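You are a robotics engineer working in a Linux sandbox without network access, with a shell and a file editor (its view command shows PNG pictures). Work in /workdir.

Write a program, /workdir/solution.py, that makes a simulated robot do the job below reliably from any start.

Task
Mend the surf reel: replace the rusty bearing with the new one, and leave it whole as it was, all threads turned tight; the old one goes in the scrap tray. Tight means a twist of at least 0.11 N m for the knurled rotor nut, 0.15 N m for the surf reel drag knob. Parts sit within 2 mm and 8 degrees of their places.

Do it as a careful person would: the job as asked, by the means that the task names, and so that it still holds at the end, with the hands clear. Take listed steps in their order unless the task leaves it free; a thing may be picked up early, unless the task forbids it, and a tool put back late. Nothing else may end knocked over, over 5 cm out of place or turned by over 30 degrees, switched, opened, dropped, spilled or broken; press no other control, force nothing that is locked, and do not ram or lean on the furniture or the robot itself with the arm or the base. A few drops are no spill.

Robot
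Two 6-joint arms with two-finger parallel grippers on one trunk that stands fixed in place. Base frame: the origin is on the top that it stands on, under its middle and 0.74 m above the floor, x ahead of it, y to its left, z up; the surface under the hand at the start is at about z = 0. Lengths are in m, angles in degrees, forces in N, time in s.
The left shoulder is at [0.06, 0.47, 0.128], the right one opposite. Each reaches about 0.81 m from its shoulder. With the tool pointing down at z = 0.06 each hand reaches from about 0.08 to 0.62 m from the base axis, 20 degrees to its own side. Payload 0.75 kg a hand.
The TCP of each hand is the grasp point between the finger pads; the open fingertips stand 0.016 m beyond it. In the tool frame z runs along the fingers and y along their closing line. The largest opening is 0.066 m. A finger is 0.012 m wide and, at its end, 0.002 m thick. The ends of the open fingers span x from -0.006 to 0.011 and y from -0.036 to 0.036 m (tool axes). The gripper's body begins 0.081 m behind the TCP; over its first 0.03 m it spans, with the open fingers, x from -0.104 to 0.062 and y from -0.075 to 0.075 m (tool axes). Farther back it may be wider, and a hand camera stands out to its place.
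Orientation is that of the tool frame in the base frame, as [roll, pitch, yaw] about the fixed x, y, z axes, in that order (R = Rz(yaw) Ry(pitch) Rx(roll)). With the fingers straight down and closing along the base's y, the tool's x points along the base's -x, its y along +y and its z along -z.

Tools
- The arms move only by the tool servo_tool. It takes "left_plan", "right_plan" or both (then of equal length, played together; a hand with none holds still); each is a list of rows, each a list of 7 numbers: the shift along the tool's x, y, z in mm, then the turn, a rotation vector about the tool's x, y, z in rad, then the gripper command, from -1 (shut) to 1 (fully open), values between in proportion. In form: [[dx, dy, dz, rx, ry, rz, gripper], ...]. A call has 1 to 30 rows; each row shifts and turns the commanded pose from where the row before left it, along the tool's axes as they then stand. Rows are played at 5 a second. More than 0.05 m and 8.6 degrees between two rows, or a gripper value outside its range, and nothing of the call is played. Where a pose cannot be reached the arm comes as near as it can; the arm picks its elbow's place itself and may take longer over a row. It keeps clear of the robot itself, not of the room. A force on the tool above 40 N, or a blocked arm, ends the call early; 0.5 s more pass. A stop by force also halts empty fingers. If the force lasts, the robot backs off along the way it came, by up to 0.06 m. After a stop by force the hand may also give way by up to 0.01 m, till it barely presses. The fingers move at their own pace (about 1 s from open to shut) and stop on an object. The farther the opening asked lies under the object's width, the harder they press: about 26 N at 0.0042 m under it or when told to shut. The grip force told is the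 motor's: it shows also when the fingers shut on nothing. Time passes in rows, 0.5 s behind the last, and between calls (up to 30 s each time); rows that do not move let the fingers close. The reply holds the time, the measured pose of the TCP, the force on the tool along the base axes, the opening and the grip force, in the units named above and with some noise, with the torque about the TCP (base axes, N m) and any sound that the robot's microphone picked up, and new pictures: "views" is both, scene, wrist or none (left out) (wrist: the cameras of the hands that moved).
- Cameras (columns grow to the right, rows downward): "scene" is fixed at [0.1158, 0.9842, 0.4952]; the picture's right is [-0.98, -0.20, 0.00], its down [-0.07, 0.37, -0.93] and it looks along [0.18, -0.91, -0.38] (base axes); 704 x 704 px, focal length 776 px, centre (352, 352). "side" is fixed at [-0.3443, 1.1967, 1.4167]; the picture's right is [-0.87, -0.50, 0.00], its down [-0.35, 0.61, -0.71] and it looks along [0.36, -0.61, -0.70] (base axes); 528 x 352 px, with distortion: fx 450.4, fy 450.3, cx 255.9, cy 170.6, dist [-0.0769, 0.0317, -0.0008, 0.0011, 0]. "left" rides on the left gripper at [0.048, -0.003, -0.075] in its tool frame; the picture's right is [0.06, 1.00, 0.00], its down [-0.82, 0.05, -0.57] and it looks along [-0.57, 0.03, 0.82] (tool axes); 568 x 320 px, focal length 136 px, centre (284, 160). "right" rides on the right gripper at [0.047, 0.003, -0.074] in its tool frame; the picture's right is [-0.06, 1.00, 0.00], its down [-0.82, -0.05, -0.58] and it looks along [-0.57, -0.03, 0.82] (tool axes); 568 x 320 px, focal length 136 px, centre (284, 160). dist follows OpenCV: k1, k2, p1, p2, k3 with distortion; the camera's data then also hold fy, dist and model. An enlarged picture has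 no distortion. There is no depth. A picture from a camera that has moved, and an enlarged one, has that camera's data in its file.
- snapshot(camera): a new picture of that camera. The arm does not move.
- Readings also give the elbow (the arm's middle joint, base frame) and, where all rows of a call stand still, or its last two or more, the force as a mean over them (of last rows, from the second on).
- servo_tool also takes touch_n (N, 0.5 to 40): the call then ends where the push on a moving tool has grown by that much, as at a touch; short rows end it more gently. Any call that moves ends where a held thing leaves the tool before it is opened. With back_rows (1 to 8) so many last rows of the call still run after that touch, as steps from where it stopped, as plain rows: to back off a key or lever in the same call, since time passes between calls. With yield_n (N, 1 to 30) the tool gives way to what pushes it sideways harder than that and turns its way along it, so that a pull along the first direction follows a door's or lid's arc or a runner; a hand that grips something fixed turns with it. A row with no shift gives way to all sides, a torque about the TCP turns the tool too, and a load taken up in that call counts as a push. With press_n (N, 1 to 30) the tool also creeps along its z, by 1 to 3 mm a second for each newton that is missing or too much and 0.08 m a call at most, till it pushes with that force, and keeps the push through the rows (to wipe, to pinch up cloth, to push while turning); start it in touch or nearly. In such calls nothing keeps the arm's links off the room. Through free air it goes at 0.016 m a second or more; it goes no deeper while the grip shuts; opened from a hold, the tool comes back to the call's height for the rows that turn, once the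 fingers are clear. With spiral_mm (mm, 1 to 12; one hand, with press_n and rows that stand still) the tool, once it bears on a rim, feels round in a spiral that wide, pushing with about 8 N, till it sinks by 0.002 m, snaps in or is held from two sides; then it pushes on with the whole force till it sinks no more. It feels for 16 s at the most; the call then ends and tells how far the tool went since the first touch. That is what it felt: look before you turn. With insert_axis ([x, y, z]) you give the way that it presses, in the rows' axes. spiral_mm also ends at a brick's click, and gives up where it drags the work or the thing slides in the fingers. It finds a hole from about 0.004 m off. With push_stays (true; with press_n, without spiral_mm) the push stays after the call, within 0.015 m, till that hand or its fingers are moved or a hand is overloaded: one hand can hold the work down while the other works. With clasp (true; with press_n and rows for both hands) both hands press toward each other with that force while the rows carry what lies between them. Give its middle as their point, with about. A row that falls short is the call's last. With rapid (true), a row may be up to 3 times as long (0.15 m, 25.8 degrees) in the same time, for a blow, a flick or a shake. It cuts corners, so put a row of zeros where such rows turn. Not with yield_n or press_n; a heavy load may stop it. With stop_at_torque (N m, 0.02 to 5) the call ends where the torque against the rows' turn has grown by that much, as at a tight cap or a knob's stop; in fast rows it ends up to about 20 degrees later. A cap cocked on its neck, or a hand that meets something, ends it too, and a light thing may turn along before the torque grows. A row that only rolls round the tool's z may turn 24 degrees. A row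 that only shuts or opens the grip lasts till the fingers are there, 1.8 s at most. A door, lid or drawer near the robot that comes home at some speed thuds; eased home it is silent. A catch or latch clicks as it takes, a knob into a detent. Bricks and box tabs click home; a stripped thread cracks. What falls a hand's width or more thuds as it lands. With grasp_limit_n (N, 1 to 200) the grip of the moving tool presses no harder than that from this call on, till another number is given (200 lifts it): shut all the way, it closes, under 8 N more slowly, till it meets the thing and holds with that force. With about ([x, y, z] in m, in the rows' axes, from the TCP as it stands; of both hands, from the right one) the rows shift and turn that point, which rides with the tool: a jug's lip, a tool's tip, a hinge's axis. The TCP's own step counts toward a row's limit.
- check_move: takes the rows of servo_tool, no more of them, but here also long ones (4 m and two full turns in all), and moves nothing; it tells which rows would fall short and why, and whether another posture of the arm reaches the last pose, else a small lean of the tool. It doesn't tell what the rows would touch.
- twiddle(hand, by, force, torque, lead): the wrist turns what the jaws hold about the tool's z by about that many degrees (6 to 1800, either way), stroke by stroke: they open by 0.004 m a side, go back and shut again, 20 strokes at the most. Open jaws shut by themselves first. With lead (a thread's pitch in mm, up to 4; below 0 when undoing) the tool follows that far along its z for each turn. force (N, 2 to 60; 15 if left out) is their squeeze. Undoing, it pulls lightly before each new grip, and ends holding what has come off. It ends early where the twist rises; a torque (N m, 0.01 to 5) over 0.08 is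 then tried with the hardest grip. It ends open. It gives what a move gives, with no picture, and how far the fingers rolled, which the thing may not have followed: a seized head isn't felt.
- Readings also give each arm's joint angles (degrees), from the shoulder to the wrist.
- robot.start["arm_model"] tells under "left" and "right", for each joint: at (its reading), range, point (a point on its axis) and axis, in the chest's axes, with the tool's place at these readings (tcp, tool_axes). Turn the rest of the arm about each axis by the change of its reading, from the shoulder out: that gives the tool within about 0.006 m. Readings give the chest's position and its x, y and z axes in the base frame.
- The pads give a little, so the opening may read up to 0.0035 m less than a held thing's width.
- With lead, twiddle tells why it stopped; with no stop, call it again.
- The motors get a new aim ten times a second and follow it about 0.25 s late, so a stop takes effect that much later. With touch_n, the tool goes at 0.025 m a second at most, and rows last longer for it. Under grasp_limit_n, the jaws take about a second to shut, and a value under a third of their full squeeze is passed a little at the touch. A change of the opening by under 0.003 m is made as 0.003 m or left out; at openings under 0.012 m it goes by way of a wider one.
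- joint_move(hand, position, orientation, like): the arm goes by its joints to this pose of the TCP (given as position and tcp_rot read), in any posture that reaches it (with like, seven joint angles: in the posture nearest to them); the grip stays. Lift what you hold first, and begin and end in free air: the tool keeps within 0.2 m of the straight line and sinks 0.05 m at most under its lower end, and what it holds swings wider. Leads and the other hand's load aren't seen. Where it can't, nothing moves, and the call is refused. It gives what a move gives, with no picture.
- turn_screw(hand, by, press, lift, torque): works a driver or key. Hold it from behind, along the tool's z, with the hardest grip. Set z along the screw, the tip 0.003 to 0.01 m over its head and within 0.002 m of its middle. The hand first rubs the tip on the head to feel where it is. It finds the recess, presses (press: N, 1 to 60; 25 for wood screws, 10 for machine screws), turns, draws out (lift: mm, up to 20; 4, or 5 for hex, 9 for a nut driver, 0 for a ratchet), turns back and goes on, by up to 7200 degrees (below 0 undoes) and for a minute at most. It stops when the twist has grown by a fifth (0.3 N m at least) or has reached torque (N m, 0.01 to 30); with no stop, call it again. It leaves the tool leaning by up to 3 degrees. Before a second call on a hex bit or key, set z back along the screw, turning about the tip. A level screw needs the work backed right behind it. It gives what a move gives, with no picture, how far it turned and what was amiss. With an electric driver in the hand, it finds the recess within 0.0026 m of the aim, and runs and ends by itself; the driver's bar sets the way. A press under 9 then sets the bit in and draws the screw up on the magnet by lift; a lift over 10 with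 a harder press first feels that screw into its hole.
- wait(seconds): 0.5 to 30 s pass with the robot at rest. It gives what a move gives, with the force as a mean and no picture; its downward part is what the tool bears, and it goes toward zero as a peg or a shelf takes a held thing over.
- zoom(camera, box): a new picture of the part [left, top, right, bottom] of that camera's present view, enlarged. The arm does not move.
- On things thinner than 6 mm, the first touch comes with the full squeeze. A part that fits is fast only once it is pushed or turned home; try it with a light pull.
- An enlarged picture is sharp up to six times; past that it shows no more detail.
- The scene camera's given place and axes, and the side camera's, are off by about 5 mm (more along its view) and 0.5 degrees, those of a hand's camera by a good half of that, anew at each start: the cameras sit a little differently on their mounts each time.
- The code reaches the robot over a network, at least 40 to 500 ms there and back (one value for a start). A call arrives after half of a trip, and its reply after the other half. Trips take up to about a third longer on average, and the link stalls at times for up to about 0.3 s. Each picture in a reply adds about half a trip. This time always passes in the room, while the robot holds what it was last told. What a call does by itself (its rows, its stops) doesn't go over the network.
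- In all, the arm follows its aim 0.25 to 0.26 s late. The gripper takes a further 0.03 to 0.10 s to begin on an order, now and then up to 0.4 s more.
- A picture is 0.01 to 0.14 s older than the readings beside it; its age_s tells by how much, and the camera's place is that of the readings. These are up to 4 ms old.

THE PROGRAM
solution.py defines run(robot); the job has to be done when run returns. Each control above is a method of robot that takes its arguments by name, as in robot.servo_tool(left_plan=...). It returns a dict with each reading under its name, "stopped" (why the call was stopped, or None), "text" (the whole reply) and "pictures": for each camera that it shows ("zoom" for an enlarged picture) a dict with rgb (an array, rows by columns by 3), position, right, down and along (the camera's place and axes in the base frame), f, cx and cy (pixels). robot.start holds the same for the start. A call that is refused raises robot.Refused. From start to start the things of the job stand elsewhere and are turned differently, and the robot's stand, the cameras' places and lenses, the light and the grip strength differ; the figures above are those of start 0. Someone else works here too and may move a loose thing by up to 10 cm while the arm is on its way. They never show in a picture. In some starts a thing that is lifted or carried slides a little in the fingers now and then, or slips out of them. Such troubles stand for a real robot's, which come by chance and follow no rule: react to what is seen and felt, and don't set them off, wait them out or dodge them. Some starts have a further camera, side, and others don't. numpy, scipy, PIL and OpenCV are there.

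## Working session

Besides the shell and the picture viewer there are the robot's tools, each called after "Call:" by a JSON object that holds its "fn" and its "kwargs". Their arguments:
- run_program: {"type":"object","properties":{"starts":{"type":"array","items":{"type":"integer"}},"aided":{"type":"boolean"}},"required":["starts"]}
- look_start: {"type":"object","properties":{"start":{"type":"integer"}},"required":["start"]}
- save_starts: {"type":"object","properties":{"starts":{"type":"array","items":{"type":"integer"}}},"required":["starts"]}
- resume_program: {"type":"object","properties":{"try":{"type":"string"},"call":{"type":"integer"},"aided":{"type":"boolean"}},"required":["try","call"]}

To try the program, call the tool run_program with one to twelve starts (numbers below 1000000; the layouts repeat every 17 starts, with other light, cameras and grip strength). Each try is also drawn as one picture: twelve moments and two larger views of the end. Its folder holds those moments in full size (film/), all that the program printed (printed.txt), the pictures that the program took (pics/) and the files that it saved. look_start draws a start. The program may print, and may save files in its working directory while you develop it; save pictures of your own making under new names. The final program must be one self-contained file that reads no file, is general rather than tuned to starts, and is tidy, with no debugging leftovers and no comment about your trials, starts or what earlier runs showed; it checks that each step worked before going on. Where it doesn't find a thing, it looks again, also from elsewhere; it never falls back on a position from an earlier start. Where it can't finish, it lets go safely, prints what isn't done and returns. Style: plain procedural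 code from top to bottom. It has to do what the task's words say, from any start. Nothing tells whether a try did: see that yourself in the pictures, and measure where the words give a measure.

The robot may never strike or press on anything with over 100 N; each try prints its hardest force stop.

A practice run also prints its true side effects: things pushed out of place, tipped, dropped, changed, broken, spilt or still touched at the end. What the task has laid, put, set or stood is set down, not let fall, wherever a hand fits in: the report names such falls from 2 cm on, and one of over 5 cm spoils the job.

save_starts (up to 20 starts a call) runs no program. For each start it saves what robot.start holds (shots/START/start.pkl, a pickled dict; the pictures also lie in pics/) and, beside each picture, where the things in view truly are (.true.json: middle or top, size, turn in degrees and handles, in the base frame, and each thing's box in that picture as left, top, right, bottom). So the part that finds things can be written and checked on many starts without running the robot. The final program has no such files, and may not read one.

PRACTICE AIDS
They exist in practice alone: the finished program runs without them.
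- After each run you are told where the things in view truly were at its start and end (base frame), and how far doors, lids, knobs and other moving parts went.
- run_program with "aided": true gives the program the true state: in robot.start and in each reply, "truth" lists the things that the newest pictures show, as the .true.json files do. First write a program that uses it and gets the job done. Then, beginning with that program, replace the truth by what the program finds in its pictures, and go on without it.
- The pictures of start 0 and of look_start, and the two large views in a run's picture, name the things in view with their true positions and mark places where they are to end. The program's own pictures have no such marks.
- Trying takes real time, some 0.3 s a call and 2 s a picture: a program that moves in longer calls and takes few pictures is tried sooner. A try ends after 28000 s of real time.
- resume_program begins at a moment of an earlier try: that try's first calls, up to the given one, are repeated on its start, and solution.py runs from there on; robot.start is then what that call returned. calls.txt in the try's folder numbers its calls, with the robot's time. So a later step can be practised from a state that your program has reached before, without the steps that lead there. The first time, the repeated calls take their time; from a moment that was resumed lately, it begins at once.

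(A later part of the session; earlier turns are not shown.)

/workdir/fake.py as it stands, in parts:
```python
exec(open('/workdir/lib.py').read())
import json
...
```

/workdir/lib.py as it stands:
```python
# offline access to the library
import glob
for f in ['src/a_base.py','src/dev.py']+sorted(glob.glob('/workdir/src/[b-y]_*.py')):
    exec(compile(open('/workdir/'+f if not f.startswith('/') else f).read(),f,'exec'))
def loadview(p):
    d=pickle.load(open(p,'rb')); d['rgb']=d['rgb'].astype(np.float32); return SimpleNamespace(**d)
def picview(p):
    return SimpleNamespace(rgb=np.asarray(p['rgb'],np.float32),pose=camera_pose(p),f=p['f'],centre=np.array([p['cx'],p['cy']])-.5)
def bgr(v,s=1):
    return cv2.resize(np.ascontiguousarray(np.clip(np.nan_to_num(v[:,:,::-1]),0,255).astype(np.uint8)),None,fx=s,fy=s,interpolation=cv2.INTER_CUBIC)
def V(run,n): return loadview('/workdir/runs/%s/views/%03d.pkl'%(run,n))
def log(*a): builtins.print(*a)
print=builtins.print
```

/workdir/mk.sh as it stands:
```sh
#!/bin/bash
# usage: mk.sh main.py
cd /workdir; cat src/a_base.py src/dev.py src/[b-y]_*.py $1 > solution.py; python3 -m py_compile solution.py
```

Call:
{"fn": "run_program", "kwargs": {"starts": [1,3,4,6,11,12,18,20,21,23], "aided": true}}

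```text
start 1: the program ran to its end; ended at 607 s after 322 calls; force stops 0; side effects: sr worn was dropped, not set down; picture: runs/041_start1/film.png
truly, at the start (base frame, m): new bearing middle [0.482, -0.169, 0.005], turned 61.0 degrees; reel rotor middle [0.275, -0.18, 0.114], turned -90.0 degrees; surf reel spool middle [0.29, -0.18, 0.141], turned -90.0 degrees; surf reel drag knob middle [0.29, -0.18, 0.169], turned -90.0 degrees; scrap top [0.29, 0.01, 0.004], turned -90.0 degrees; yellow ferrule cap middle [0.345, 0.56, 0.009], turned 90.0 degrees; winding check middle [0.245, 0.56, 0.005], turned -90.0 degrees; tapered fore grip middle [0.375, 0.63, 0.017], turned -90.0 degrees; red lock nut middle [0.245, 0.63, 0.007], turned 90.0 degrees; reel seat middle [0.375, 0.7, 0.037], turned -90.0 degrees; scrap tray middle [0.29, 0.01, 0.012], turned -90.0 degrees
truly, at the end (base frame, m): new bearing middle [0.482, -0.169, 0.005], turned 61.0 degrees; reel rotor middle [0.404, -0.505, 0.038], turned 102.0 degrees; red shim washer middle [0.364, -0.233, 0.006], turned -177.0 degrees; surf reel spool middle [0.39, -0.402, 0.024], turned 122.0 degrees; knurled rotor nut middle [0.219, -0.383, 0.005], turned 36.0 degrees; surf reel drag knob middle [0.03, -0.338, 0.009], turned -34.0 degrees; rusty bearing middle [0.271, -0.375, 0.005], turned 28.0 degrees; scrap top [0.29, 0.01, 0.004], turned -90.0 degrees; yellow ferrule cap middle [0.345, 0.56, 0.009], turned 90.0 degrees; winding check middle [0.245, 0.56, 0.005], turned -90.0 degrees; tapered fore grip middle [0.375, 0.63, 0.017], turned -90.0 degrees; red lock nut middle [0.245, 0.63, 0.007], turned 90.0 degrees; reel seat middle [0.375, 0.7, 0.037], turned -90.0 degrees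; scrap tray middle [0.29, 0.01, 0.012], turned -90.0 degrees

start 3: the program ran to its end; ended at 543 s after 332 calls; force stops 0; side effects: sr worn was dropped, not set down; picture: runs/041_start3/film.png
truly, at the start (base frame, m): new bearing middle [0.354, -0.172, 0.005], turned 168.0 degrees; reel rotor middle [0.275, -0.08, 0.114], turned -90.0 degrees; surf reel spool middle [0.29, -0.08, 0.141], turned -90.0 degrees; surf reel drag knob middle [0.29, -0.08, 0.169], turned -90.0 degrees; scrap top [0.29, 0.11, 0.004], turned -90.0 degrees; yellow ferrule cap middle [0.345, 0.66, 0.009], turned 90.0 degrees; winding check middle [0.245, 0.66, 0.005], turned -90.0 degrees; tapered fore grip middle [0.375, 0.73, 0.017], turned -90.0 degrees; red lock nut middle [0.245, 0.73, 0.007], turned 90.0 degrees
truly, at the end (base frame, m):

start 4: the program ran to its end; ended at 551 s after 345 calls; force stops 0; side effects: sr worn was dropped, not set down; picture: runs/041_start4/film.png
truly, at the start (base frame, m): new bearing middle [0.34, 0.004, 0.005], turned -77.0 degrees; reel rotor middle [0.275, -0.08, 0.114], turned -90.0 degrees; surf reel spool middle [0.29, -0.08, 0.141], turned -90.0 degrees; surf reel drag knob middle [0.29, -0.08, 0.169], turned -90.0 degrees; scrap top [0.29, 0.11, 0.004], turned -90.0 degrees; scrap tray middle [0.29, 0.11, 0.012], turned -90.0 degrees; leaflet middle [0.589, 0.15, 0.133], turned -95.0 degrees
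truly, at the end (base frame, m): new bearing middle [0.34, 0.004, 0.005], turned -77.0 degrees; reel rotor middle [0.567, -0.494, 0.038], turned -172.0 degrees; red shim washer middle [0.33, -0.241, 0.01], turned -146.0 degrees; surf reel spool middle [0.489, -0.281, 0.03], turned -158.0 degrees; knurled rotor nut middle [0.344, -0.358, 0.005], turned -75.0 degrees; surf reel drag knob middle [0.292, -0.504, 0.01], turned 133.0 degrees; rusty bearing middle [0.421, -0.412, 0.005], turned 89.0 degrees; scrap top [0.29, 0.11, 0.004], turned -90.0 degrees; yellow ferrule cap middle [0.345, 0.66, 0.009], turned 90.0 degrees; winding check middle [0.245, 0.66, 0.005], turned -90.0 degrees; tapered fore grip middle [0.375, 0.73, 0.017], turned -90.0 degrees; red lock nut middle [0.245, 0.73, 0.007], turned 90.0 degrees

start 6: the program ran to its end; ended at 620 s after 331 calls; force stops 0; side effects: sr worn was dropped, not set down; picture: runs/041_start6/film.png
truly, at the start (base frame, m): new bearing middle [0.116, -0.021, 0.005], turned 87.0 degrees; reel rotor middle [0.275, -0.08, 0.114], turned -90.0 degrees; surf reel spool middle [0.29, -0.08, 0.141], turned -90.0 degrees; surf reel drag knob middle [0.29, -0.08, 0.169], turned -90.0 degrees; scrap top [0.29, 0.11, 0.004], turned -90.0 degrees; yellow ferrule cap middle [0.345, 0.66, 0.009], turned 90.0 degrees; winding check middle [0.245, 0.66, 0.005], turned -90.0 degrees; tapered fore grip middle [0.375, 0.73, 0.017], turned -90.0 degrees; red lock nut middle [0.245, 0.73, 0.007], turned 90.0 degrees; scrap tray middle [0.29, 0.11, 0.012], turned -90.0 degrees
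truly, at the end (base frame, m): new bearing middle [0.116, -0.021, 0.005], turned 87.0 degrees; reel rotor middle [0.353, -0.448, 0.037], turned 173.0 degrees; red shim washer middle [0.304, -0.162, 0.002], turned 28.0 degrees; surf reel spool middle [0.353, -0.174, 0.024], turned -109.0 degrees; surf reel drag knob middle [0.054, -0.268, 0.01], turned -48.0 degrees; rusty bearing middle [0.286, -0.327, 0.005], turned -167.0 degrees; scrap top [0.29, 0.11, 0.004], turned -90.0 degrees; yellow ferrule cap middle [0.345, 0.66, 0.009], turned 90.0 degrees; winding check middle [0.245, 0.66, 0.005], turned -90.0 degrees; tapered fore grip middle [0.375, 0.73, 0.017], turned -90.0 degrees; red lock nut middle [0.245, 0.73, 0.007], turned 90.0 degrees; scrap tray middle [0.29, 0.11, 0.012], turned -90.0 degrees

start 11: the program ran to its end; ended at 671 s after 405 calls; force stops 0; side effects: sr worn was dropped, not set down; picture: runs/041_start11/film.png
truly, at the start (base frame, m): new bearing middle [0.225, -0.113, 0.005], turned 90.0 degrees; reel rotor middle [0.275, -0.03, 0.114], turned -90.0 degrees; surf reel spool middle [0.29, -0.03, 0.141], turned -90.0 degrees; surf reel drag knob middle [0.29, -0.03, 0.169], turned -90.0 degrees; scrap top [0.29, 0.16, 0.004], turned -90.0 degrees; scrap tray middle [0.29, 0.16, 0.012], turned -90.0 degrees; leaflet middle [0.458, 0.364, 0.133], turned -92.0 degrees
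truly, at the end (base frame, m): 
Trying again: the fingers did not close on the rusty bearing

start 12: the program ran to its end; ended at 541 s after 318 calls; force stops 0; side effects: sr worn was dropped, not set down; picture: runs/041_start12/film.png
truly, at the start (base frame, m): new bearing middle [0.192, -0.004, 0.005], turned 3.0 degrees; reel rotor middle [0.225, -0.08, 0.114], turned -90.0 degrees; surf reel spool middle [0.24, -0.08, 0.141], turned -90.0 degrees; surf reel drag knob middle [0.24, -0.08, 0.169], turned -90.0 degrees; scrap top [0.24, 0.11, 0.004], turned -90.0 degrees; leaflet middle [0.496, 0.272, 0.133], turned -100.0 degrees; yellow ferrule cap middle [0.295, 0.66, 0.009], turned 90.0 degrees; winding check middle [0.195, 0.66, 0.005], turned -90.0 degrees; tapered fore grip middle [0.325, 0.73, 0.017], turned -90.0 degrees; red lock nut middle [0.195, 0.73, 0.007], turned 90.0 degrees; scrap tray middle [0.24, 0.11, 0.012], turned -90.0 degrees; reel seat middle [0.325, 0.8, 0.037], turned -90.0 degrees
truly, at the end (base frame, m):

start 18: the program ran to its end; ended at 528 s after 294 calls; force stops 0; side effects: sr worn was dropped, not set down; picture: runs/041_start18/film.png
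truly, at the start (base frame, m): new bearing middle [0.482, -0.169, 0.005], turned 61.0 degrees; reel rotor middle [0.275, -0.18, 0.114], turned -90.0 degrees; surf reel spool middle [0.29, -0.18, 0.141], turned -90.0 degrees; surf reel drag knob middle [0.29, -0.18, 0.169], turned -90.0 degrees; scrap top [0.29, 0.01, 0.004], turned -90.0 degrees; yellow ferrule cap middle [0.345, 0.56, 0.009], turned 90.0 degrees; winding check middle [0.245, 0.56, 0.005], turned -90.0 degrees; tapered fore grip middle [0.375, 0.63, 0.017], turned -90.0 degrees; red lock nut middle [0.245, 0.63, 0.007], turned 90.0 degrees; reel seat middle [0.375, 0.7, 0.037], turned -90.0 degrees
truly, at the end (base frame, m):

start 20: the program ran to its end; ended at 523 s after 321 calls; force stops 0; side effects: sr worn was dropped, not set down; picture: runs/041_start20/film.png
truly, at the start (base frame, m): new bearing middle [0.354, -0.172, 0.005], turned 168.0 degrees; reel rotor middle [0.275, -0.08, 0.114], turned -90.0 degrees; surf reel spool middle [0.29, -0.08, 0.141], turned -90.0 degrees; surf reel drag knob middle [0.29, -0.08, 0.169], turned -90.0 degrees; scrap top [0.29, 0.11, 0.004], turned -90.0 degrees; yellow ferrule cap middle [0.345, 0.66, 0.009], turned 90.0 degrees; winding check middle [0.245, 0.66, 0.005], turned -90.0 degrees; tapered fore grip middle [0.375, 0.73, 0.017], turned -90.0 degrees; red lock nut middle [0.245, 0.73, 0.007], turned 90.0 degrees; scrap tray middle [0.29, 0.11, 0.012], turned -90.0 degrees
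truly, at the end (base frame, m): new bearing middle [0.354, -0.172, 0.005], turned 168.0 degrees; reel rotor middle [0.489, -0.479, 0.032], turned -10.0 degrees; red shim washer middle [0.298, -0.281, 0.002], turned 141.0 degrees; surf reel spool middle [0.345, -0.135, 0.03], turned 96.0 degrees; knurled rotor nut middle [0.242, -0.468, 0.005], turned -47.0 degrees; surf reel drag knob middle [0.206, -0.27, 0.009], turned -79.0 degrees; rusty bearing middle [0.426, -0.429, 0.005], turned -55.0 degrees; scrap top [0.29, 0.11, 0.004], turned -90.0 degrees; yellow ferrule cap middle [0.345, 0.66, 0.009], turned 90.0 degrees; winding check middle [0.245, 0.66, 0.005], turned -90.0 degrees; tapered fore grip middle [0.375, 0.73, 0.017], turned -90.0 degrees; red lock nut middle [0.245, 0.73, 0.007], turned 90.0 degrees

start 21: the program ran to its end; ended at 593 s after 317 calls; force stops 0; side effects: sr worn was dropped, not set down; picture: runs/041_start21/film.png
truly, at the start (base frame, m): new bearing middle [0.34, 0.004, 0.005], turned -77.0 degrees; reel rotor middle [0.275, -0.08, 0.114], turned -90.0 degrees; surf reel spool middle [0.29, -0.08, 0.141], turned -90.0 degrees; surf reel drag knob middle [0.29, -0.08, 0.169], turned -90.0 degrees; scrap top [0.29, 0.11, 0.004], turned -90.0 degrees; scrap tray middle [0.29, 0.11, 0.012], turned -90.0 degrees; leaflet middle [0.589, 0.15, 0.133], turned -95.0 degrees
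truly, at the end (base frame, m): new bearing middle [0.34, 0.004, 0.005], turned -77.0 degrees; reel rotor middle [0.601, -0.478, 0.032], turned -49.0 degrees; surf reel spool middle [0.457, -0.285, 0.03], turned -153.0 degrees; knurled rotor nut middle [0.246, -0.45, 0.005], turned 95.0 degrees; surf reel drag knob middle [0.194, -0.305, 0.009], turned -26.0 degrees; rusty bearing middle [0.192, -0.444, 0.005], turned -160.0 degrees; scrap top [0.29, 0.11, 0.004], turned -90.0 degrees; yellow ferrule cap middle [0.345, 0.66, 0.009], turned 90.0 degrees; winding check middle [0.245, 0.66, 0.005], turned -90.0 degrees; tapered fore grip middle [0.375, 0.73, 0.017], turned -90.0 degrees; red lock nut middle [0.245, 0.73, 0.007], turned 90.0 degrees

start 23: the program ran to its end; ended at 535 s after 339 calls; force stops 0; side effects: sr worn was dropped, not set down; picture: runs/041_start23/film.png
truly, at the start (base frame, m): new bearing middle [0.116, -0.021, 0.005], turned 87.0 degrees; reel rotor middle [0.275, -0.08, 0.114], turned -90.0 degrees; surf reel spool middle [0.29, -0.08, 0.141], turned -90.0 degrees; surf reel drag knob middle [0.29, -0.08, 0.169], turned -90.0 degrees; scrap top [0.29, 0.11, 0.004], turned -90.0 degrees; yellow ferrule cap middle [0.345, 0.66, 0.009], turned 90.0 degrees; winding check middle [0.245, 0.66, 0.005], turned -90.0 degrees; tapered fore grip middle [0.375, 0.73, 0.017], turned -90.0 degrees; red lock nut middle [0.245, 0.73, 0.007], turned 90.0 degrees; scrap tray middle [0.29, 0.11, 0.012], turned -90.0 degrees
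truly, at the end (base frame, m): new bearing middle [0.116, -0.021, 0.005], turned 87.0 degrees; reel rotor middle [0.586, -0.569, 0.032], turned -74.0 degrees; red shim washer middle [0.232, -0.139, 0.002], turned -82.0 degrees; surf reel spool middle [0.433, -0.131, 0.029], turned 159.0 degrees; knurled rotor nut middle [0.042, -0.044, 0.013], turned -48.0 degrees; surf reel drag knob middle [0.133, -0.373, 0.018], turned 68.0 degrees; rusty bearing middle [0.359, -0.389, 0.005], turned 118.0 degrees; scrap top [0.29, 0.11, 0.004], turned -90.0 degrees; yellow ferrule cap middle [0.345, 0.66, 0.009], turned 90.0 degrees; winding check middle [0.245, 0.66, 0.005], turned -90.0 degrees; tapered fore grip middle [0.375, 0.73, 0.017], turned -90.0 degrees; red lock nut middle [0.245, 0.73, 0.007], turned 90.0 degrees
```

```bash
cd /workdir && for d in runs/041_*; do grep "^DROP" $d/log.txt | sed "s#^DROP#${d:9}#"; done | sort -k2,3 | awk '{$2="";print}' | cut -c1-120 | grep -v "bearing\|washer" ; python3 - <<'E'
exec(open('/workdir/lib.py').read())
D=[]
for f in sorted(glob.glob('runs/041_*/got.pkl')):
    for name,t,ns in pickle.load(open(f,'rb')): D.append((f.split('/')[1],name,t,ns))
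pickle.dump(D,open('drops.pkl','wb'))
ims=[]
for run,name,t,ns in D:
    if t['tilt']>8 and len(ns)>1 and name in ('rotor','drag knob','spool') or (name=='rotor nut' and t['tilt']>100 and len(ns)>1):
        im=bgr(V(run,ns[1]).rgb)[:,104:464].copy(); cv2.putText(im,'%s %d t%d'%(run[4:],ns[1],t['tilt']),(5,20),0,.6,(0,255,0)); ims.append(cv2.resize(im,(300,267),interpolation=cv2.INTER_AREA))
print(len(ims))
while len(ims)%6: ims.append(ims[0]*0)
cv2.imwrite('v/m.png',np.vstack([np.hstack(ims[i:i+6]) for i in range(0,len(ims),6)]))
E
```

```text
start1  rotor nut [0.219, -0.383, 0.005] [0.025, 0.025, 0.01] 36.0 180 [0.0, 0.01] [36, 37, 38]
start11  rotor nut [0.187, -0.056, 0.013] [0.025, 0.025, 0.01] 100.0 90 [-0.003, 0.028] [54, 55, 56]
start12  rotor nut [0.273, -0.446, 0.005] [0.025, 0.025, 0.01] 95.0 180 [0.0, 0.01] [24, 25, 26]
start18  rotor nut None
start20  rotor nut [0.242, -0.468, 0.005] [0.025, 0.025, 0.01] -47.0 180 [0.0, 0.01] [28, 29, 30]
start21  rotor nut [0.247, -0.45, 0.005] [0.025, 0.025, 0.01] 94.0 180 [0.0, 0.01] [24, 25, 26]
start23  rotor nut [0.042, -0.044, 0.013] [0.025, 0.025, 0.01] -48.0 90 [0.0, 0.025] [29, 30, 31]
start3  rotor nut [0.241, -0.426, 0.005] [0.025, 0.025, 0.01] 134.0 0 [0.0, 0.01] [28, 29, 30]
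start4  rotor nut [0.344, -0.358, 0.005] [0.025, 0.025, 0.01] -76.0 180 [0.0, 0.01] [27, 28, 29]
start6  rotor nut [0.312, -0.445, 0.005] [0.025, 0.025, 0.01] 109.0 0 [0.0, 0.01] [29, 30, 31]
start1  rotor [0.404, -0.505, 0.038] [0.094, 0.079, 0.064] 102.0 93 [-0.018, 0.093] [41, 42, 43]
start11  rotor [0.455, -0.467, 0.032] [0.094, 0.079, 0.064] -75.0 0 [0.0, 0.064] [59, 60, 61]
start12  rotor [0.495, -0.558, 0.032] [0.094, 0.079, 0.064] -94.0 0 [0.0, 0.064] [29, 30, 31]
start18  rotor None
start20  rotor [0.489, -0.479, 0.032] [0.094, 0.079, 0.064] -10.0 0 [0.0, 0.064] [33, 34, 35]
start21  rotor None
start23  rotor [0.586, -0.569, 0.032] [0.094, 0.079, 0.064] -74.0 0 [0.0, 0.064] [34, 35, 36]
start3  rotor [0.48, -0.41, 0.038] [0.094, 0.079, 0.064] 98.0 93 [-0.015, 0.091] [33, 34, 35]
start4  rotor [0.567, -0.494, 0.038] [0.094, 0.079, 0.064] -172.0 93 [-0.018, 0.093] [32, 33, 34]
start6  rotor [0.353, -0.448, 0.037] [0.094, 0.079, 0.064] 173.0 93 [-0.018, 0.093] [34, 35, 36]
start1  reel drag knob [0.03, -0.338, 0.009] [0.039, 0.039, 0.018] -34.0 0 [0.0, 0.018] [24, 25, 26]
start1  reel spool [0.403, -0.413, 0.024] [0.059, 0.059, 0.048] 122.0 180 [0.0, 0.048] [28, 29, 30]
start11  reel drag knob [0.075, -0.032, 0.01] [0.039, 0.039, 0.018] 116.0 147 [-0.009, 0.028] [41, 42, 43]
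start11  reel spool [0.612, -0.152, 0.024] [0.059, 0.059, 0.048] -52.0 180 [0.0, 0.048] [45, 46, 47]
start12  reel drag knob [0.28, -0.373, 0.009] [0.039, 0.039, 0.018] 135.0 0 [0.0, 0.018] [15, 16, 17]
start12  reel spool [0.38, -0.394, 0.024] [0.059, 0.059, 0.048] -37.0 180 [0.0, 0.048] [19, 20, 21]
start18  reel drag knob [0.293, -0.266, 0.009] [0.039, 0.039, 0.018] 156.0 0 [0.0, 0.018] [26, 27, 28]
start18  reel spool [0.367, -0.291, 0.024] [0.059, 0.059, 0.048] -145.0 180 [0.0, 0.048] [30, 31, 32]
start20  reel drag knob [0.206, -0.27, 0.009] [0.039, 0.039, 0.018] -79.0 0 [0.0, 0.018] [16, 17, 18]
start20  reel spool [0.345, -0.135, 0.03] [0.059, 0.059, 0.048] 96.0 166 [-0.001, 0.061] [20, 21, 22]
start21  reel drag knob [0.194, -0.305, 0.009] [0.039, 0.039, 0.018] -26.0 180 [0.0, 0.018] [15, 16, 17]
start21  reel spool [0.457, -0.285, 0.03] [0.059, 0.059, 0.048] -153.0 92 [-0.003, 0.062] [19, 20, 21]
start23  reel drag knob [0.133, -0.373, 0.018] [0.039, 0.039, 0.018] 68.0 109 [-0.003, 0.04] [17, 18, 19]
start23  reel spool [0.433, -0.131, 0.029] [0.059, 0.059, 0.048] 159.0 169 [-0.002, 0.06] [21, 22, 23]
start3  reel drag knob [0.206, -0.335, 0.009] [0.039, 0.039, 0.018] -60.0 180 [0.0, 0.018] [16, 17, 18]
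start3  reel spool [0.658, -0.449, 0.024] [0.059, 0.059, 0.048] 156.0 180 [0.0, 0.048] [20, 21, 22]
start4  reel drag knob [0.292, -0.504, 0.01] [0.039, 0.039, 0.018] 133.0 147 [-0.009, 0.028] [15, 16, 17]
start4  reel spool [0.489, -0.281, 0.03] [0.059, 0.059, 0.048] -158.0 92 [-0.013, 0.072] [19, 20, 21]
start6  reel drag knob [0.054, -0.268, 0.01] [0.039, 0.039, 0.018] -48.0 147 [-0.009, 0.028] [17, 18, 19]
start6  reel spool [0.353, -0.174, 0.024] [0.059, 0.059, 0.048] -109.0 180 [0.0, 0.048] [21, 22, 23]
25
```

View /workdir/v/m.png

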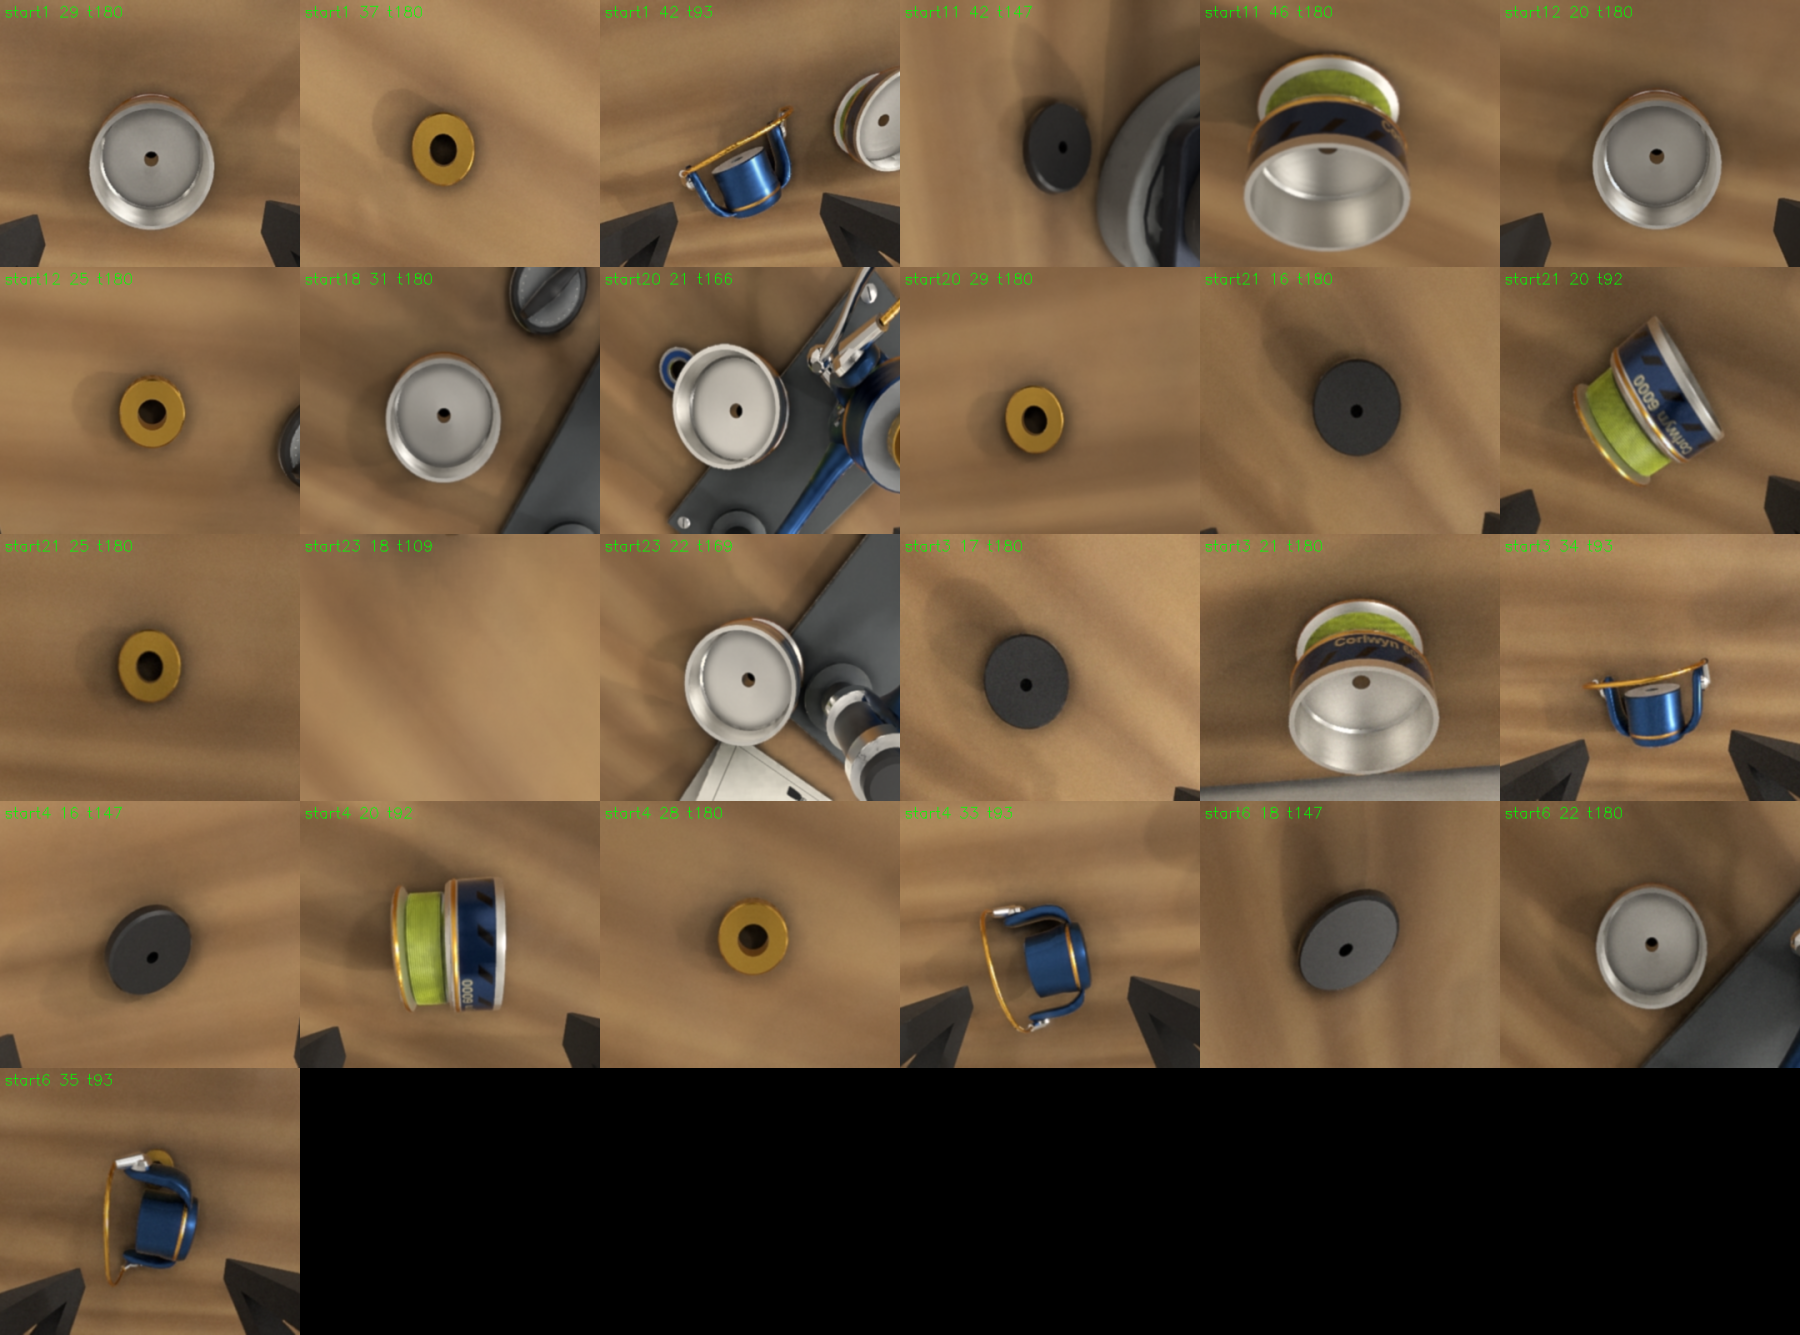

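```bash
cd /workdir && ./mk.sh empty.py && wc -l src/*.py solution.py && cat src/a_base.py src/b_arm.py
```

```text
    79 src/a_base.py
   255 src/b_arm.py
   161 src/c_see.py
   105 src/d_stand.py
    85 src/dev.py
   163 src/e_parts.py
   214 src/f_plan.py
   207 src/g_look.py
   503 src/h_work.py
  1772 solution.py
  3544 total
"""Replace the rusty bearing of the surf reel and put the reel together again."""
import itertools
from types import SimpleNamespace

import cv2
import numpy as np
from scipy.spatial.transform import Rotation

MM = 0.001
UP = np.array([0.0, 0.0, 1.0])


class GiveUp(Exception):
    """The job cannot be finished."""


class Setback(Exception):
    """A step went wrong and may be tried again."""


# ---------------------------------------------------------------- geometry

def frame(position=(0, 0, 0), rotation=np.eye(3)):
    pose = np.eye(4)
    pose[:3, :3], pose[:3, 3] = rotation, position
    return pose


def turned(vector):
    return cv2.Rodrigues(np.array(vector, float))[0]


def turn_of(rotation):
    return Rotation.from_matrix(rotation).as_rotvec()


def carry(pose, points):
    return np.asarray(points, float) @ pose[:3, :3].T + pose[:3, 3]


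def inverse(pose):
    return frame(-pose[:3, :3].T @ pose[:3, 3], pose[:3, :3].T)


def shifted(pose, shift):
    return frame(pose[:3, 3] + shift, pose[:3, :3])


def nudged(pose, step):
    """The pose shifted by step[:3] and turned about its own origin by step[3:]."""
    return frame(pose[:3, 3] + step[:3], turned(step[3:]) @ pose[:3, :3])


def gap(start, goal):
    return np.r_[goal[:3, 3] - start[:3, 3], turn_of(goal[:3, :3] @ start[:3, :3].T)]


def yawed(degrees):
    return turned(np.radians(degrees) * UP)


def downward(yaw):
    """Fingers straight down, the hand's camera looking along the heading yaw."""
    return yawed(yaw) @ np.diag([-1.0, 1.0, -1.0])


def heading(vector):
    return np.degrees(np.arctan2(vector[1], vector[0]))


def wrapped(degrees, period=360):
    return (degrees + period / 2) % period - period / 2


def circle(count):
    angles = np.linspace(0, 2 * np.pi, count, endpoint=False)
    return np.c_[np.cos(angles), np.sin(angles), np.zeros(count)]


# ---------------------------------------------------------------- arms

JOINTS = [0, 1, 3, 4, 5, 6]
PLAY = np.radians([0.10, 0.70, 0.32, 0.15, 0.22, 0.12])   # half the friction band of each joint
FULL_WIDTH = 66 * MM
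TIP, TOUCH = 16 * MM, 17.3 * MM                           # fingertips beyond the TCP, as seen and as felt
WRIST = np.array([0, 0, -0.2])                            # in the tool's frame
ARM_LENGTH, REACH = 0.606, 0.594                          # from the shoulder to the wrist
WRIST_BEND = np.radians(119)


def new_hand(robot, name):
    model, chest = robot.start['arm_model'][name], np.array(robot.start['chest position'])
    axes = np.array(model['axis'])[JOINTS]
    hand = SimpleNamespace(
        robot=robot, name=name, grip=1.0, offsets=np.zeros(6), way=np.zeros(6), sag=np.zeros(6), located=False,
        load=None, hold=None, play=PLAY,
        zero=np.radians(model['at'])[JOINTS], limits=np.radians(model['range'])[JOINTS],
        pivots=np.array(model['point'])[JOINTS] + chest, axes=axes / np.linalg.norm(axes, axis=1)[:, None],
        tool=frame(model['tcp'] + chest, Rotation.from_matrix(np.transpose(model['tool_axes'])).as_matrix()))
    hand.sense = np.sign(hand.axes[5] @ hand.tool[:3, 2])
    note(hand, robot.start)
    hand.sent = hand.joints.copy()
    hand.first_picture = robot.start['pictures'][name]
    hand.told_mount = inverse(forward(hand, hand.joints)[0]) @ camera_pose(hand.first_picture)
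    hand.mount, hand.balance = hand.told_mount, white_balance(hand.first_picture)
    return hand


def forward(hand, joints):
    """Tool pose, Jacobian and joint places at these joint angles."""
    pose, pivots, axes = np.eye(4), np.zeros((6, 3)), np.zeros((6, 3))
    for j in range(6):
        pivots[j], axes[j] = carry(pose, hand.pivots[j]), pose[:3, :3] @ hand.axes[j]
        turn = turned(hand.axes[j] * (joints[j] - hand.zero[j]))
        pose = pose @ frame(hand.pivots[j] - turn @ hand.pivots[j], turn)
    pose = pose @ hand.tool
    return pose, np.r_[np.cross(axes, pose[:3, 3] - pivots).T, axes.T], pivots


def solve(hand, goal, joints):
    """Joint angles near the given ones that put the tool at the goal, or None."""
    for _ in range(30):
        pose, jacobian, _ = forward(hand, joints)
        miss = gap(pose, goal)
        if np.abs(miss).max() < 1e-5:
            return joints
        step = np.linalg.solve(jacobian.T @ jacobian + 1e-7 * np.eye(6), jacobian.T @ miss)
        joints = joints + step * min(1, 0.4 / np.abs(step).max())
    return None


def note(hand, reply):
    """Take over the readings of a reply."""
    read = frame(reply[hand.name + '_position'],
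                 Rotation.from_euler('xyz', reply[hand.name + '_tcp_rot'], degrees=True).as_matrix())
    coarse = np.radians(reply[hand.name + '_joint angles'])[JOINTS]
    fine = solve(hand, read, coarse)
    hand.joints = fine if fine is not None and np.abs(fine - coarse).max() < 0.01 else coarse
    hand.width = reply[hand.name + '_grip_width']
    hand.reply = reply


def tool_pose(hand):
    """Where the tool truly is, as far as the pictures have told."""
    return forward(hand, hand.joints + hand.offsets)[0]


def holding(hand):
    return hand.load is not None and abs(hand.width - hand.load.width) < 2.5 * MM


def play(hand, rows, **options):
    """Play rows. False if they ended at the torque asked for; any other stop ends the step that asked for them."""
    for first in range(0, len(rows), 30):
        plan = [[float(v) for v in row] for row in rows[first:first + 30]]
        try:
            note(hand, hand.robot.servo_tool(**{hand.name + '_plan': plan}, **options))
            trouble = hand.reply['stopped'] or 'short by' in hand.reply['text'] and 'the arm fell short'
        except hand.robot.Refused as refusal:
            trouble = str(refusal)
        if trouble and 'torque grew' in trouble:
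            hand.sent = np.r_[hand.sent[:5], hand.joints[5]]
            return False
        if trouble:
            show('STOPPED', hand)  # DEV
            hand.sent, hand.way = hand.joints.copy(), np.zeros(6)
            raise Setback(trouble)
        if hand.load and not holding(hand):
            raise Setback('the %s slipped out' % hand.load.name)
    return True


def still(hand, count=1):
    return [[0] * 6 + [hand.grip]] * count


def command(hand, aims, rest=1, wiggle=0):
    """Send the motors through these joint angles, after each twisting to and fro by the wiggle."""
    rows = []
    for aim in aims:
        step = inverse(forward(hand, hand.sent)[0]) @ forward(hand, aim)[0]
        rows.append([*step[:3, 3] / MM, *turn_of(step[:3, :3]), hand.grip])
        rows += [[0, 0, 0, 0, 0, np.radians(twist), hand.grip] for twist in (wiggle, -wiggle) if wiggle]
        hand.sent, wiggle = aim, -wiggle
    play(hand, rows + still(hand, rest))


def lead(hand, path):
    """Aims that take the joints through the path, each led by its friction band where it turns round."""
    lag, turning_point, aims = hand.sent - hand.joints, hand.joints.copy(), []
    for joints in path:
        moved = np.abs(joints - turning_point) > np.radians(0.04)
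        way = np.where(moved, np.sign(joints - turning_point), hand.way)
        lag += (way - hand.way) * hand.play
        turning_point[moved], hand.way = joints[moved], way
        aims.append(joints + lag)
    return aims


def relax(hand):
    """Stop pushing on whatever the tool touches."""
    hand.way = np.zeros(6)
    command(hand, [hand.joints + hand.sag])


def roll(hand, degrees, sink=0.0, **options):
    """Turn about the tool's own axis, clockwise from above, and advance along it."""
    count = int(np.ceil(abs(degrees) / 23))
    goal = forward(hand, hand.sent)[0] @ frame([0, 0, sink], yawed(degrees))
    hand.sent = solve(hand, goal, hand.sent + np.radians([0, 0, 0, 0, 0, hand.sense * degrees]))
    return play(hand, [[0, 0, sink / MM / count, 0, 0, np.radians(degrees / count), hand.grip]] * count, **options)


def stretch(hand, pose):
    return np.linalg.norm(carry(pose, WRIST) - hand.pivots[1])


def within_reach(hand, pose):
    """The pose, pointed away from the shoulder as far as the arm's length and its wrist need to get there."""
    axis = yawed(heading(pose[:3, 3] - hand.pivots[1])) @ [0, -1, 0]
    for lean in np.radians(np.arange(0, 45, 0.5)):
        leaned = frame(pose[:3, 3], turned(lean * axis) @ pose[:3, :3])
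        length = stretch(hand, leaned)
        along = leaned[:3, 2] @ (carry(leaned, WRIST) - hand.pivots[1]) / length
        if length <= REACH and np.arccos(along) - np.arccos(length / ARM_LENGTH) < WRIST_BEND:
            break
    return leaned


def line_to(hand, goal, stride):
    """Joint path that takes the tool straight to the goal."""
    start, joints = tool_pose(hand), hand.joints + hand.offsets
    way = gap(start, goal)
    end = posture_for(hand, within_reach(hand, goal))
    if end is None:
        raise Setback('the %s hand cannot reach %s' % (hand.name, goal[:3, 3].round(3)))
    turn = wrapped(heading(goal[:3, 1]) - heading(start[:3, 1]))
    turn += 360 * round((np.degrees((end - joints) @ forward(hand, joints)[1][5]) - turn) / 360)
    lean = turn_of(yawed(-turn) @ goal[:3, :3] @ start[:3, :3].T)
    count = int(np.ceil(max(np.linalg.norm(way[:3]) / stride, np.hypot(turn, np.degrees(np.linalg.norm(lean))) / 6.2, 1)))
    while True:
        poses = [within_reach(hand, frame(start[:3, 3] + share * way[:3],
                                          yawed(share * turn) @ turned(share * lean) @ start[:3, :3]))
                 for share in np.arange(count + 1) / count]
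        if max(np.linalg.norm(gap(a, b)[3:]) for a, b in zip(poses, poses[1:])) < np.radians(6.3):
            break
        count += 1
    path = []
    for pose in poses[1:]:
        joints = solve(hand, pose, joints)
        if joints is None:
            raise Setback('the %s hand finds no way to %s' % (hand.name, goal[:3, 3].round(3)))
        path.append(joints - hand.offsets)
    return path


def posture_for(hand, goal):
    """The elbow-up joint angles for the goal, or None."""
    swing = heading(carry(goal, WRIST) - hand.pivots[1])
    turn = wrapped(swing - heading(goal[:3, 1]) + 90)
    return solve(hand, goal, np.radians([hand.axes[0, 2] * swing, 10, 70, 0, 100, hand.sense * turn]))


def move(hand, goal, stride=0.035, rest=1):
    command(hand, lead(hand, line_to(hand, goal, stride)), rest)


def settle(hand, goal, across=0.5 * MM, height=1.5 * MM, tilt=0.8, tries=8):
    """Close in on a nearby goal; the sticky wrist is left alone while the tilt is good enough."""
    goal = within_reach(hand, goal)
    for attempt in range(tries + 1):
        pose, jacobian, _ = forward(hand, hand.joints + hand.offsets)
        miss = gap(pose, goal)
        askew = np.degrees(np.linalg.norm(miss[3:5])) > tilt or np.degrees(abs(miss[5])) > 1.5
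        level = abs(miss[2]) < height
        if np.linalg.norm(miss[:2]) < across and level and not askew:
            hand.sag = hand.sent - hand.joints - hand.way * hand.play
            log('settled', attempt, (miss[:3] / MM).round(1), np.degrees(miss[3:]).round(1))  # DEV
            return True
        if attempt == tries:
            break
        step = np.zeros(6)
        if askew:
            step = np.linalg.solve(jacobian, miss)
        else:
            weight = np.array([1, 1, 0.15 if level else 1])
            lever = jacobian[:3, :3] * weight[:, None]
            step[:3] = np.linalg.solve(lever.T @ lever + np.diag([1e-5, 2e-3 if level else 1e-4, 1e-4]),
                                       lever.T @ (miss[:3] * weight))
        step *= min(1, np.radians(2.5) / np.abs(step).max())
        wanted, way = hand.joints + step, hand.way
        command(hand, lead(hand, [wanted]))
        overshoot = (hand.joints - wanted) * hand.way * (hand.way * way < 0)
        hand.play = np.clip(hand.play - np.where(overshoot > 0, 0.3, 0.1) * overshoot, 0.4 * PLAY, 1.2 * PLAY)
        log('     step', np.degrees(step[:3]).round(2), np.degrees(overshoot[:3]).round(2), np.degrees(hand.play).round(2))  # DEV
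    log('NOT settled', (miss[:3] / MM).round(1), np.degrees(miss[3:]).round(1))  # DEV
    return False


def slide(hand, goal, stride=1.5 * MM, push=5.0, lag=4.5 * MM, wiggle=0):
    """Go to the goal in short steps. False where something holds the tool back."""
    path = line_to(hand, goal, stride)
    aims = lead(hand, path)
    places = [forward(hand, joints)[0][:3, 3] for joints in [hand.joints] + path]
    way, behind = (places[-1] - places[0]) / np.linalg.norm(places[-1] - places[0]), 0.0
    for first in range(0, len(path), 2):
        command(hand, aims[first:first + 2], 1, wiggle)
        before, behind = behind, (places[min(first + 2, len(path))] - forward(hand, hand.joints)[0][:3, 3]) @ way
        force = -way @ hand.reply[hand.name + '_wrist_force']
        log('   slide z %.1f behind %.1f force %.1f' % (tool_pose(hand)[2, 3] / MM, behind / MM, force), (gap(goal, tool_pose(hand))[:2] / MM).round(1), np.degrees(tool_pose(hand)[:2, 2]).round(1))  # DEV
        if behind > lag or force > push * (1 if behind - before > stride / 2 else 1.8):
            return False
    return True


def dip(hand, depth):
    """Lower the tool by the shoulder alone, so that no other joint slips and takes it aside."""
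    joints = hand.joints + hand.offsets
    slide(hand, forward(hand, joints - np.eye(6)[1] * depth / forward(hand, joints)[1][2, 1])[0], 1.2 * MM)


def set_width(hand, width):
    hand.grip = float(np.clip(2 * width / FULL_WIDTH - 1, -1, 1))
    play(hand, still(hand))


def tool_yaw(hand):
    return heading(tool_pose(hand)[:3, 1]) - 90


def wrist_angle(hand):
    return hand.sense * np.degrees(hand.joints[5])
```

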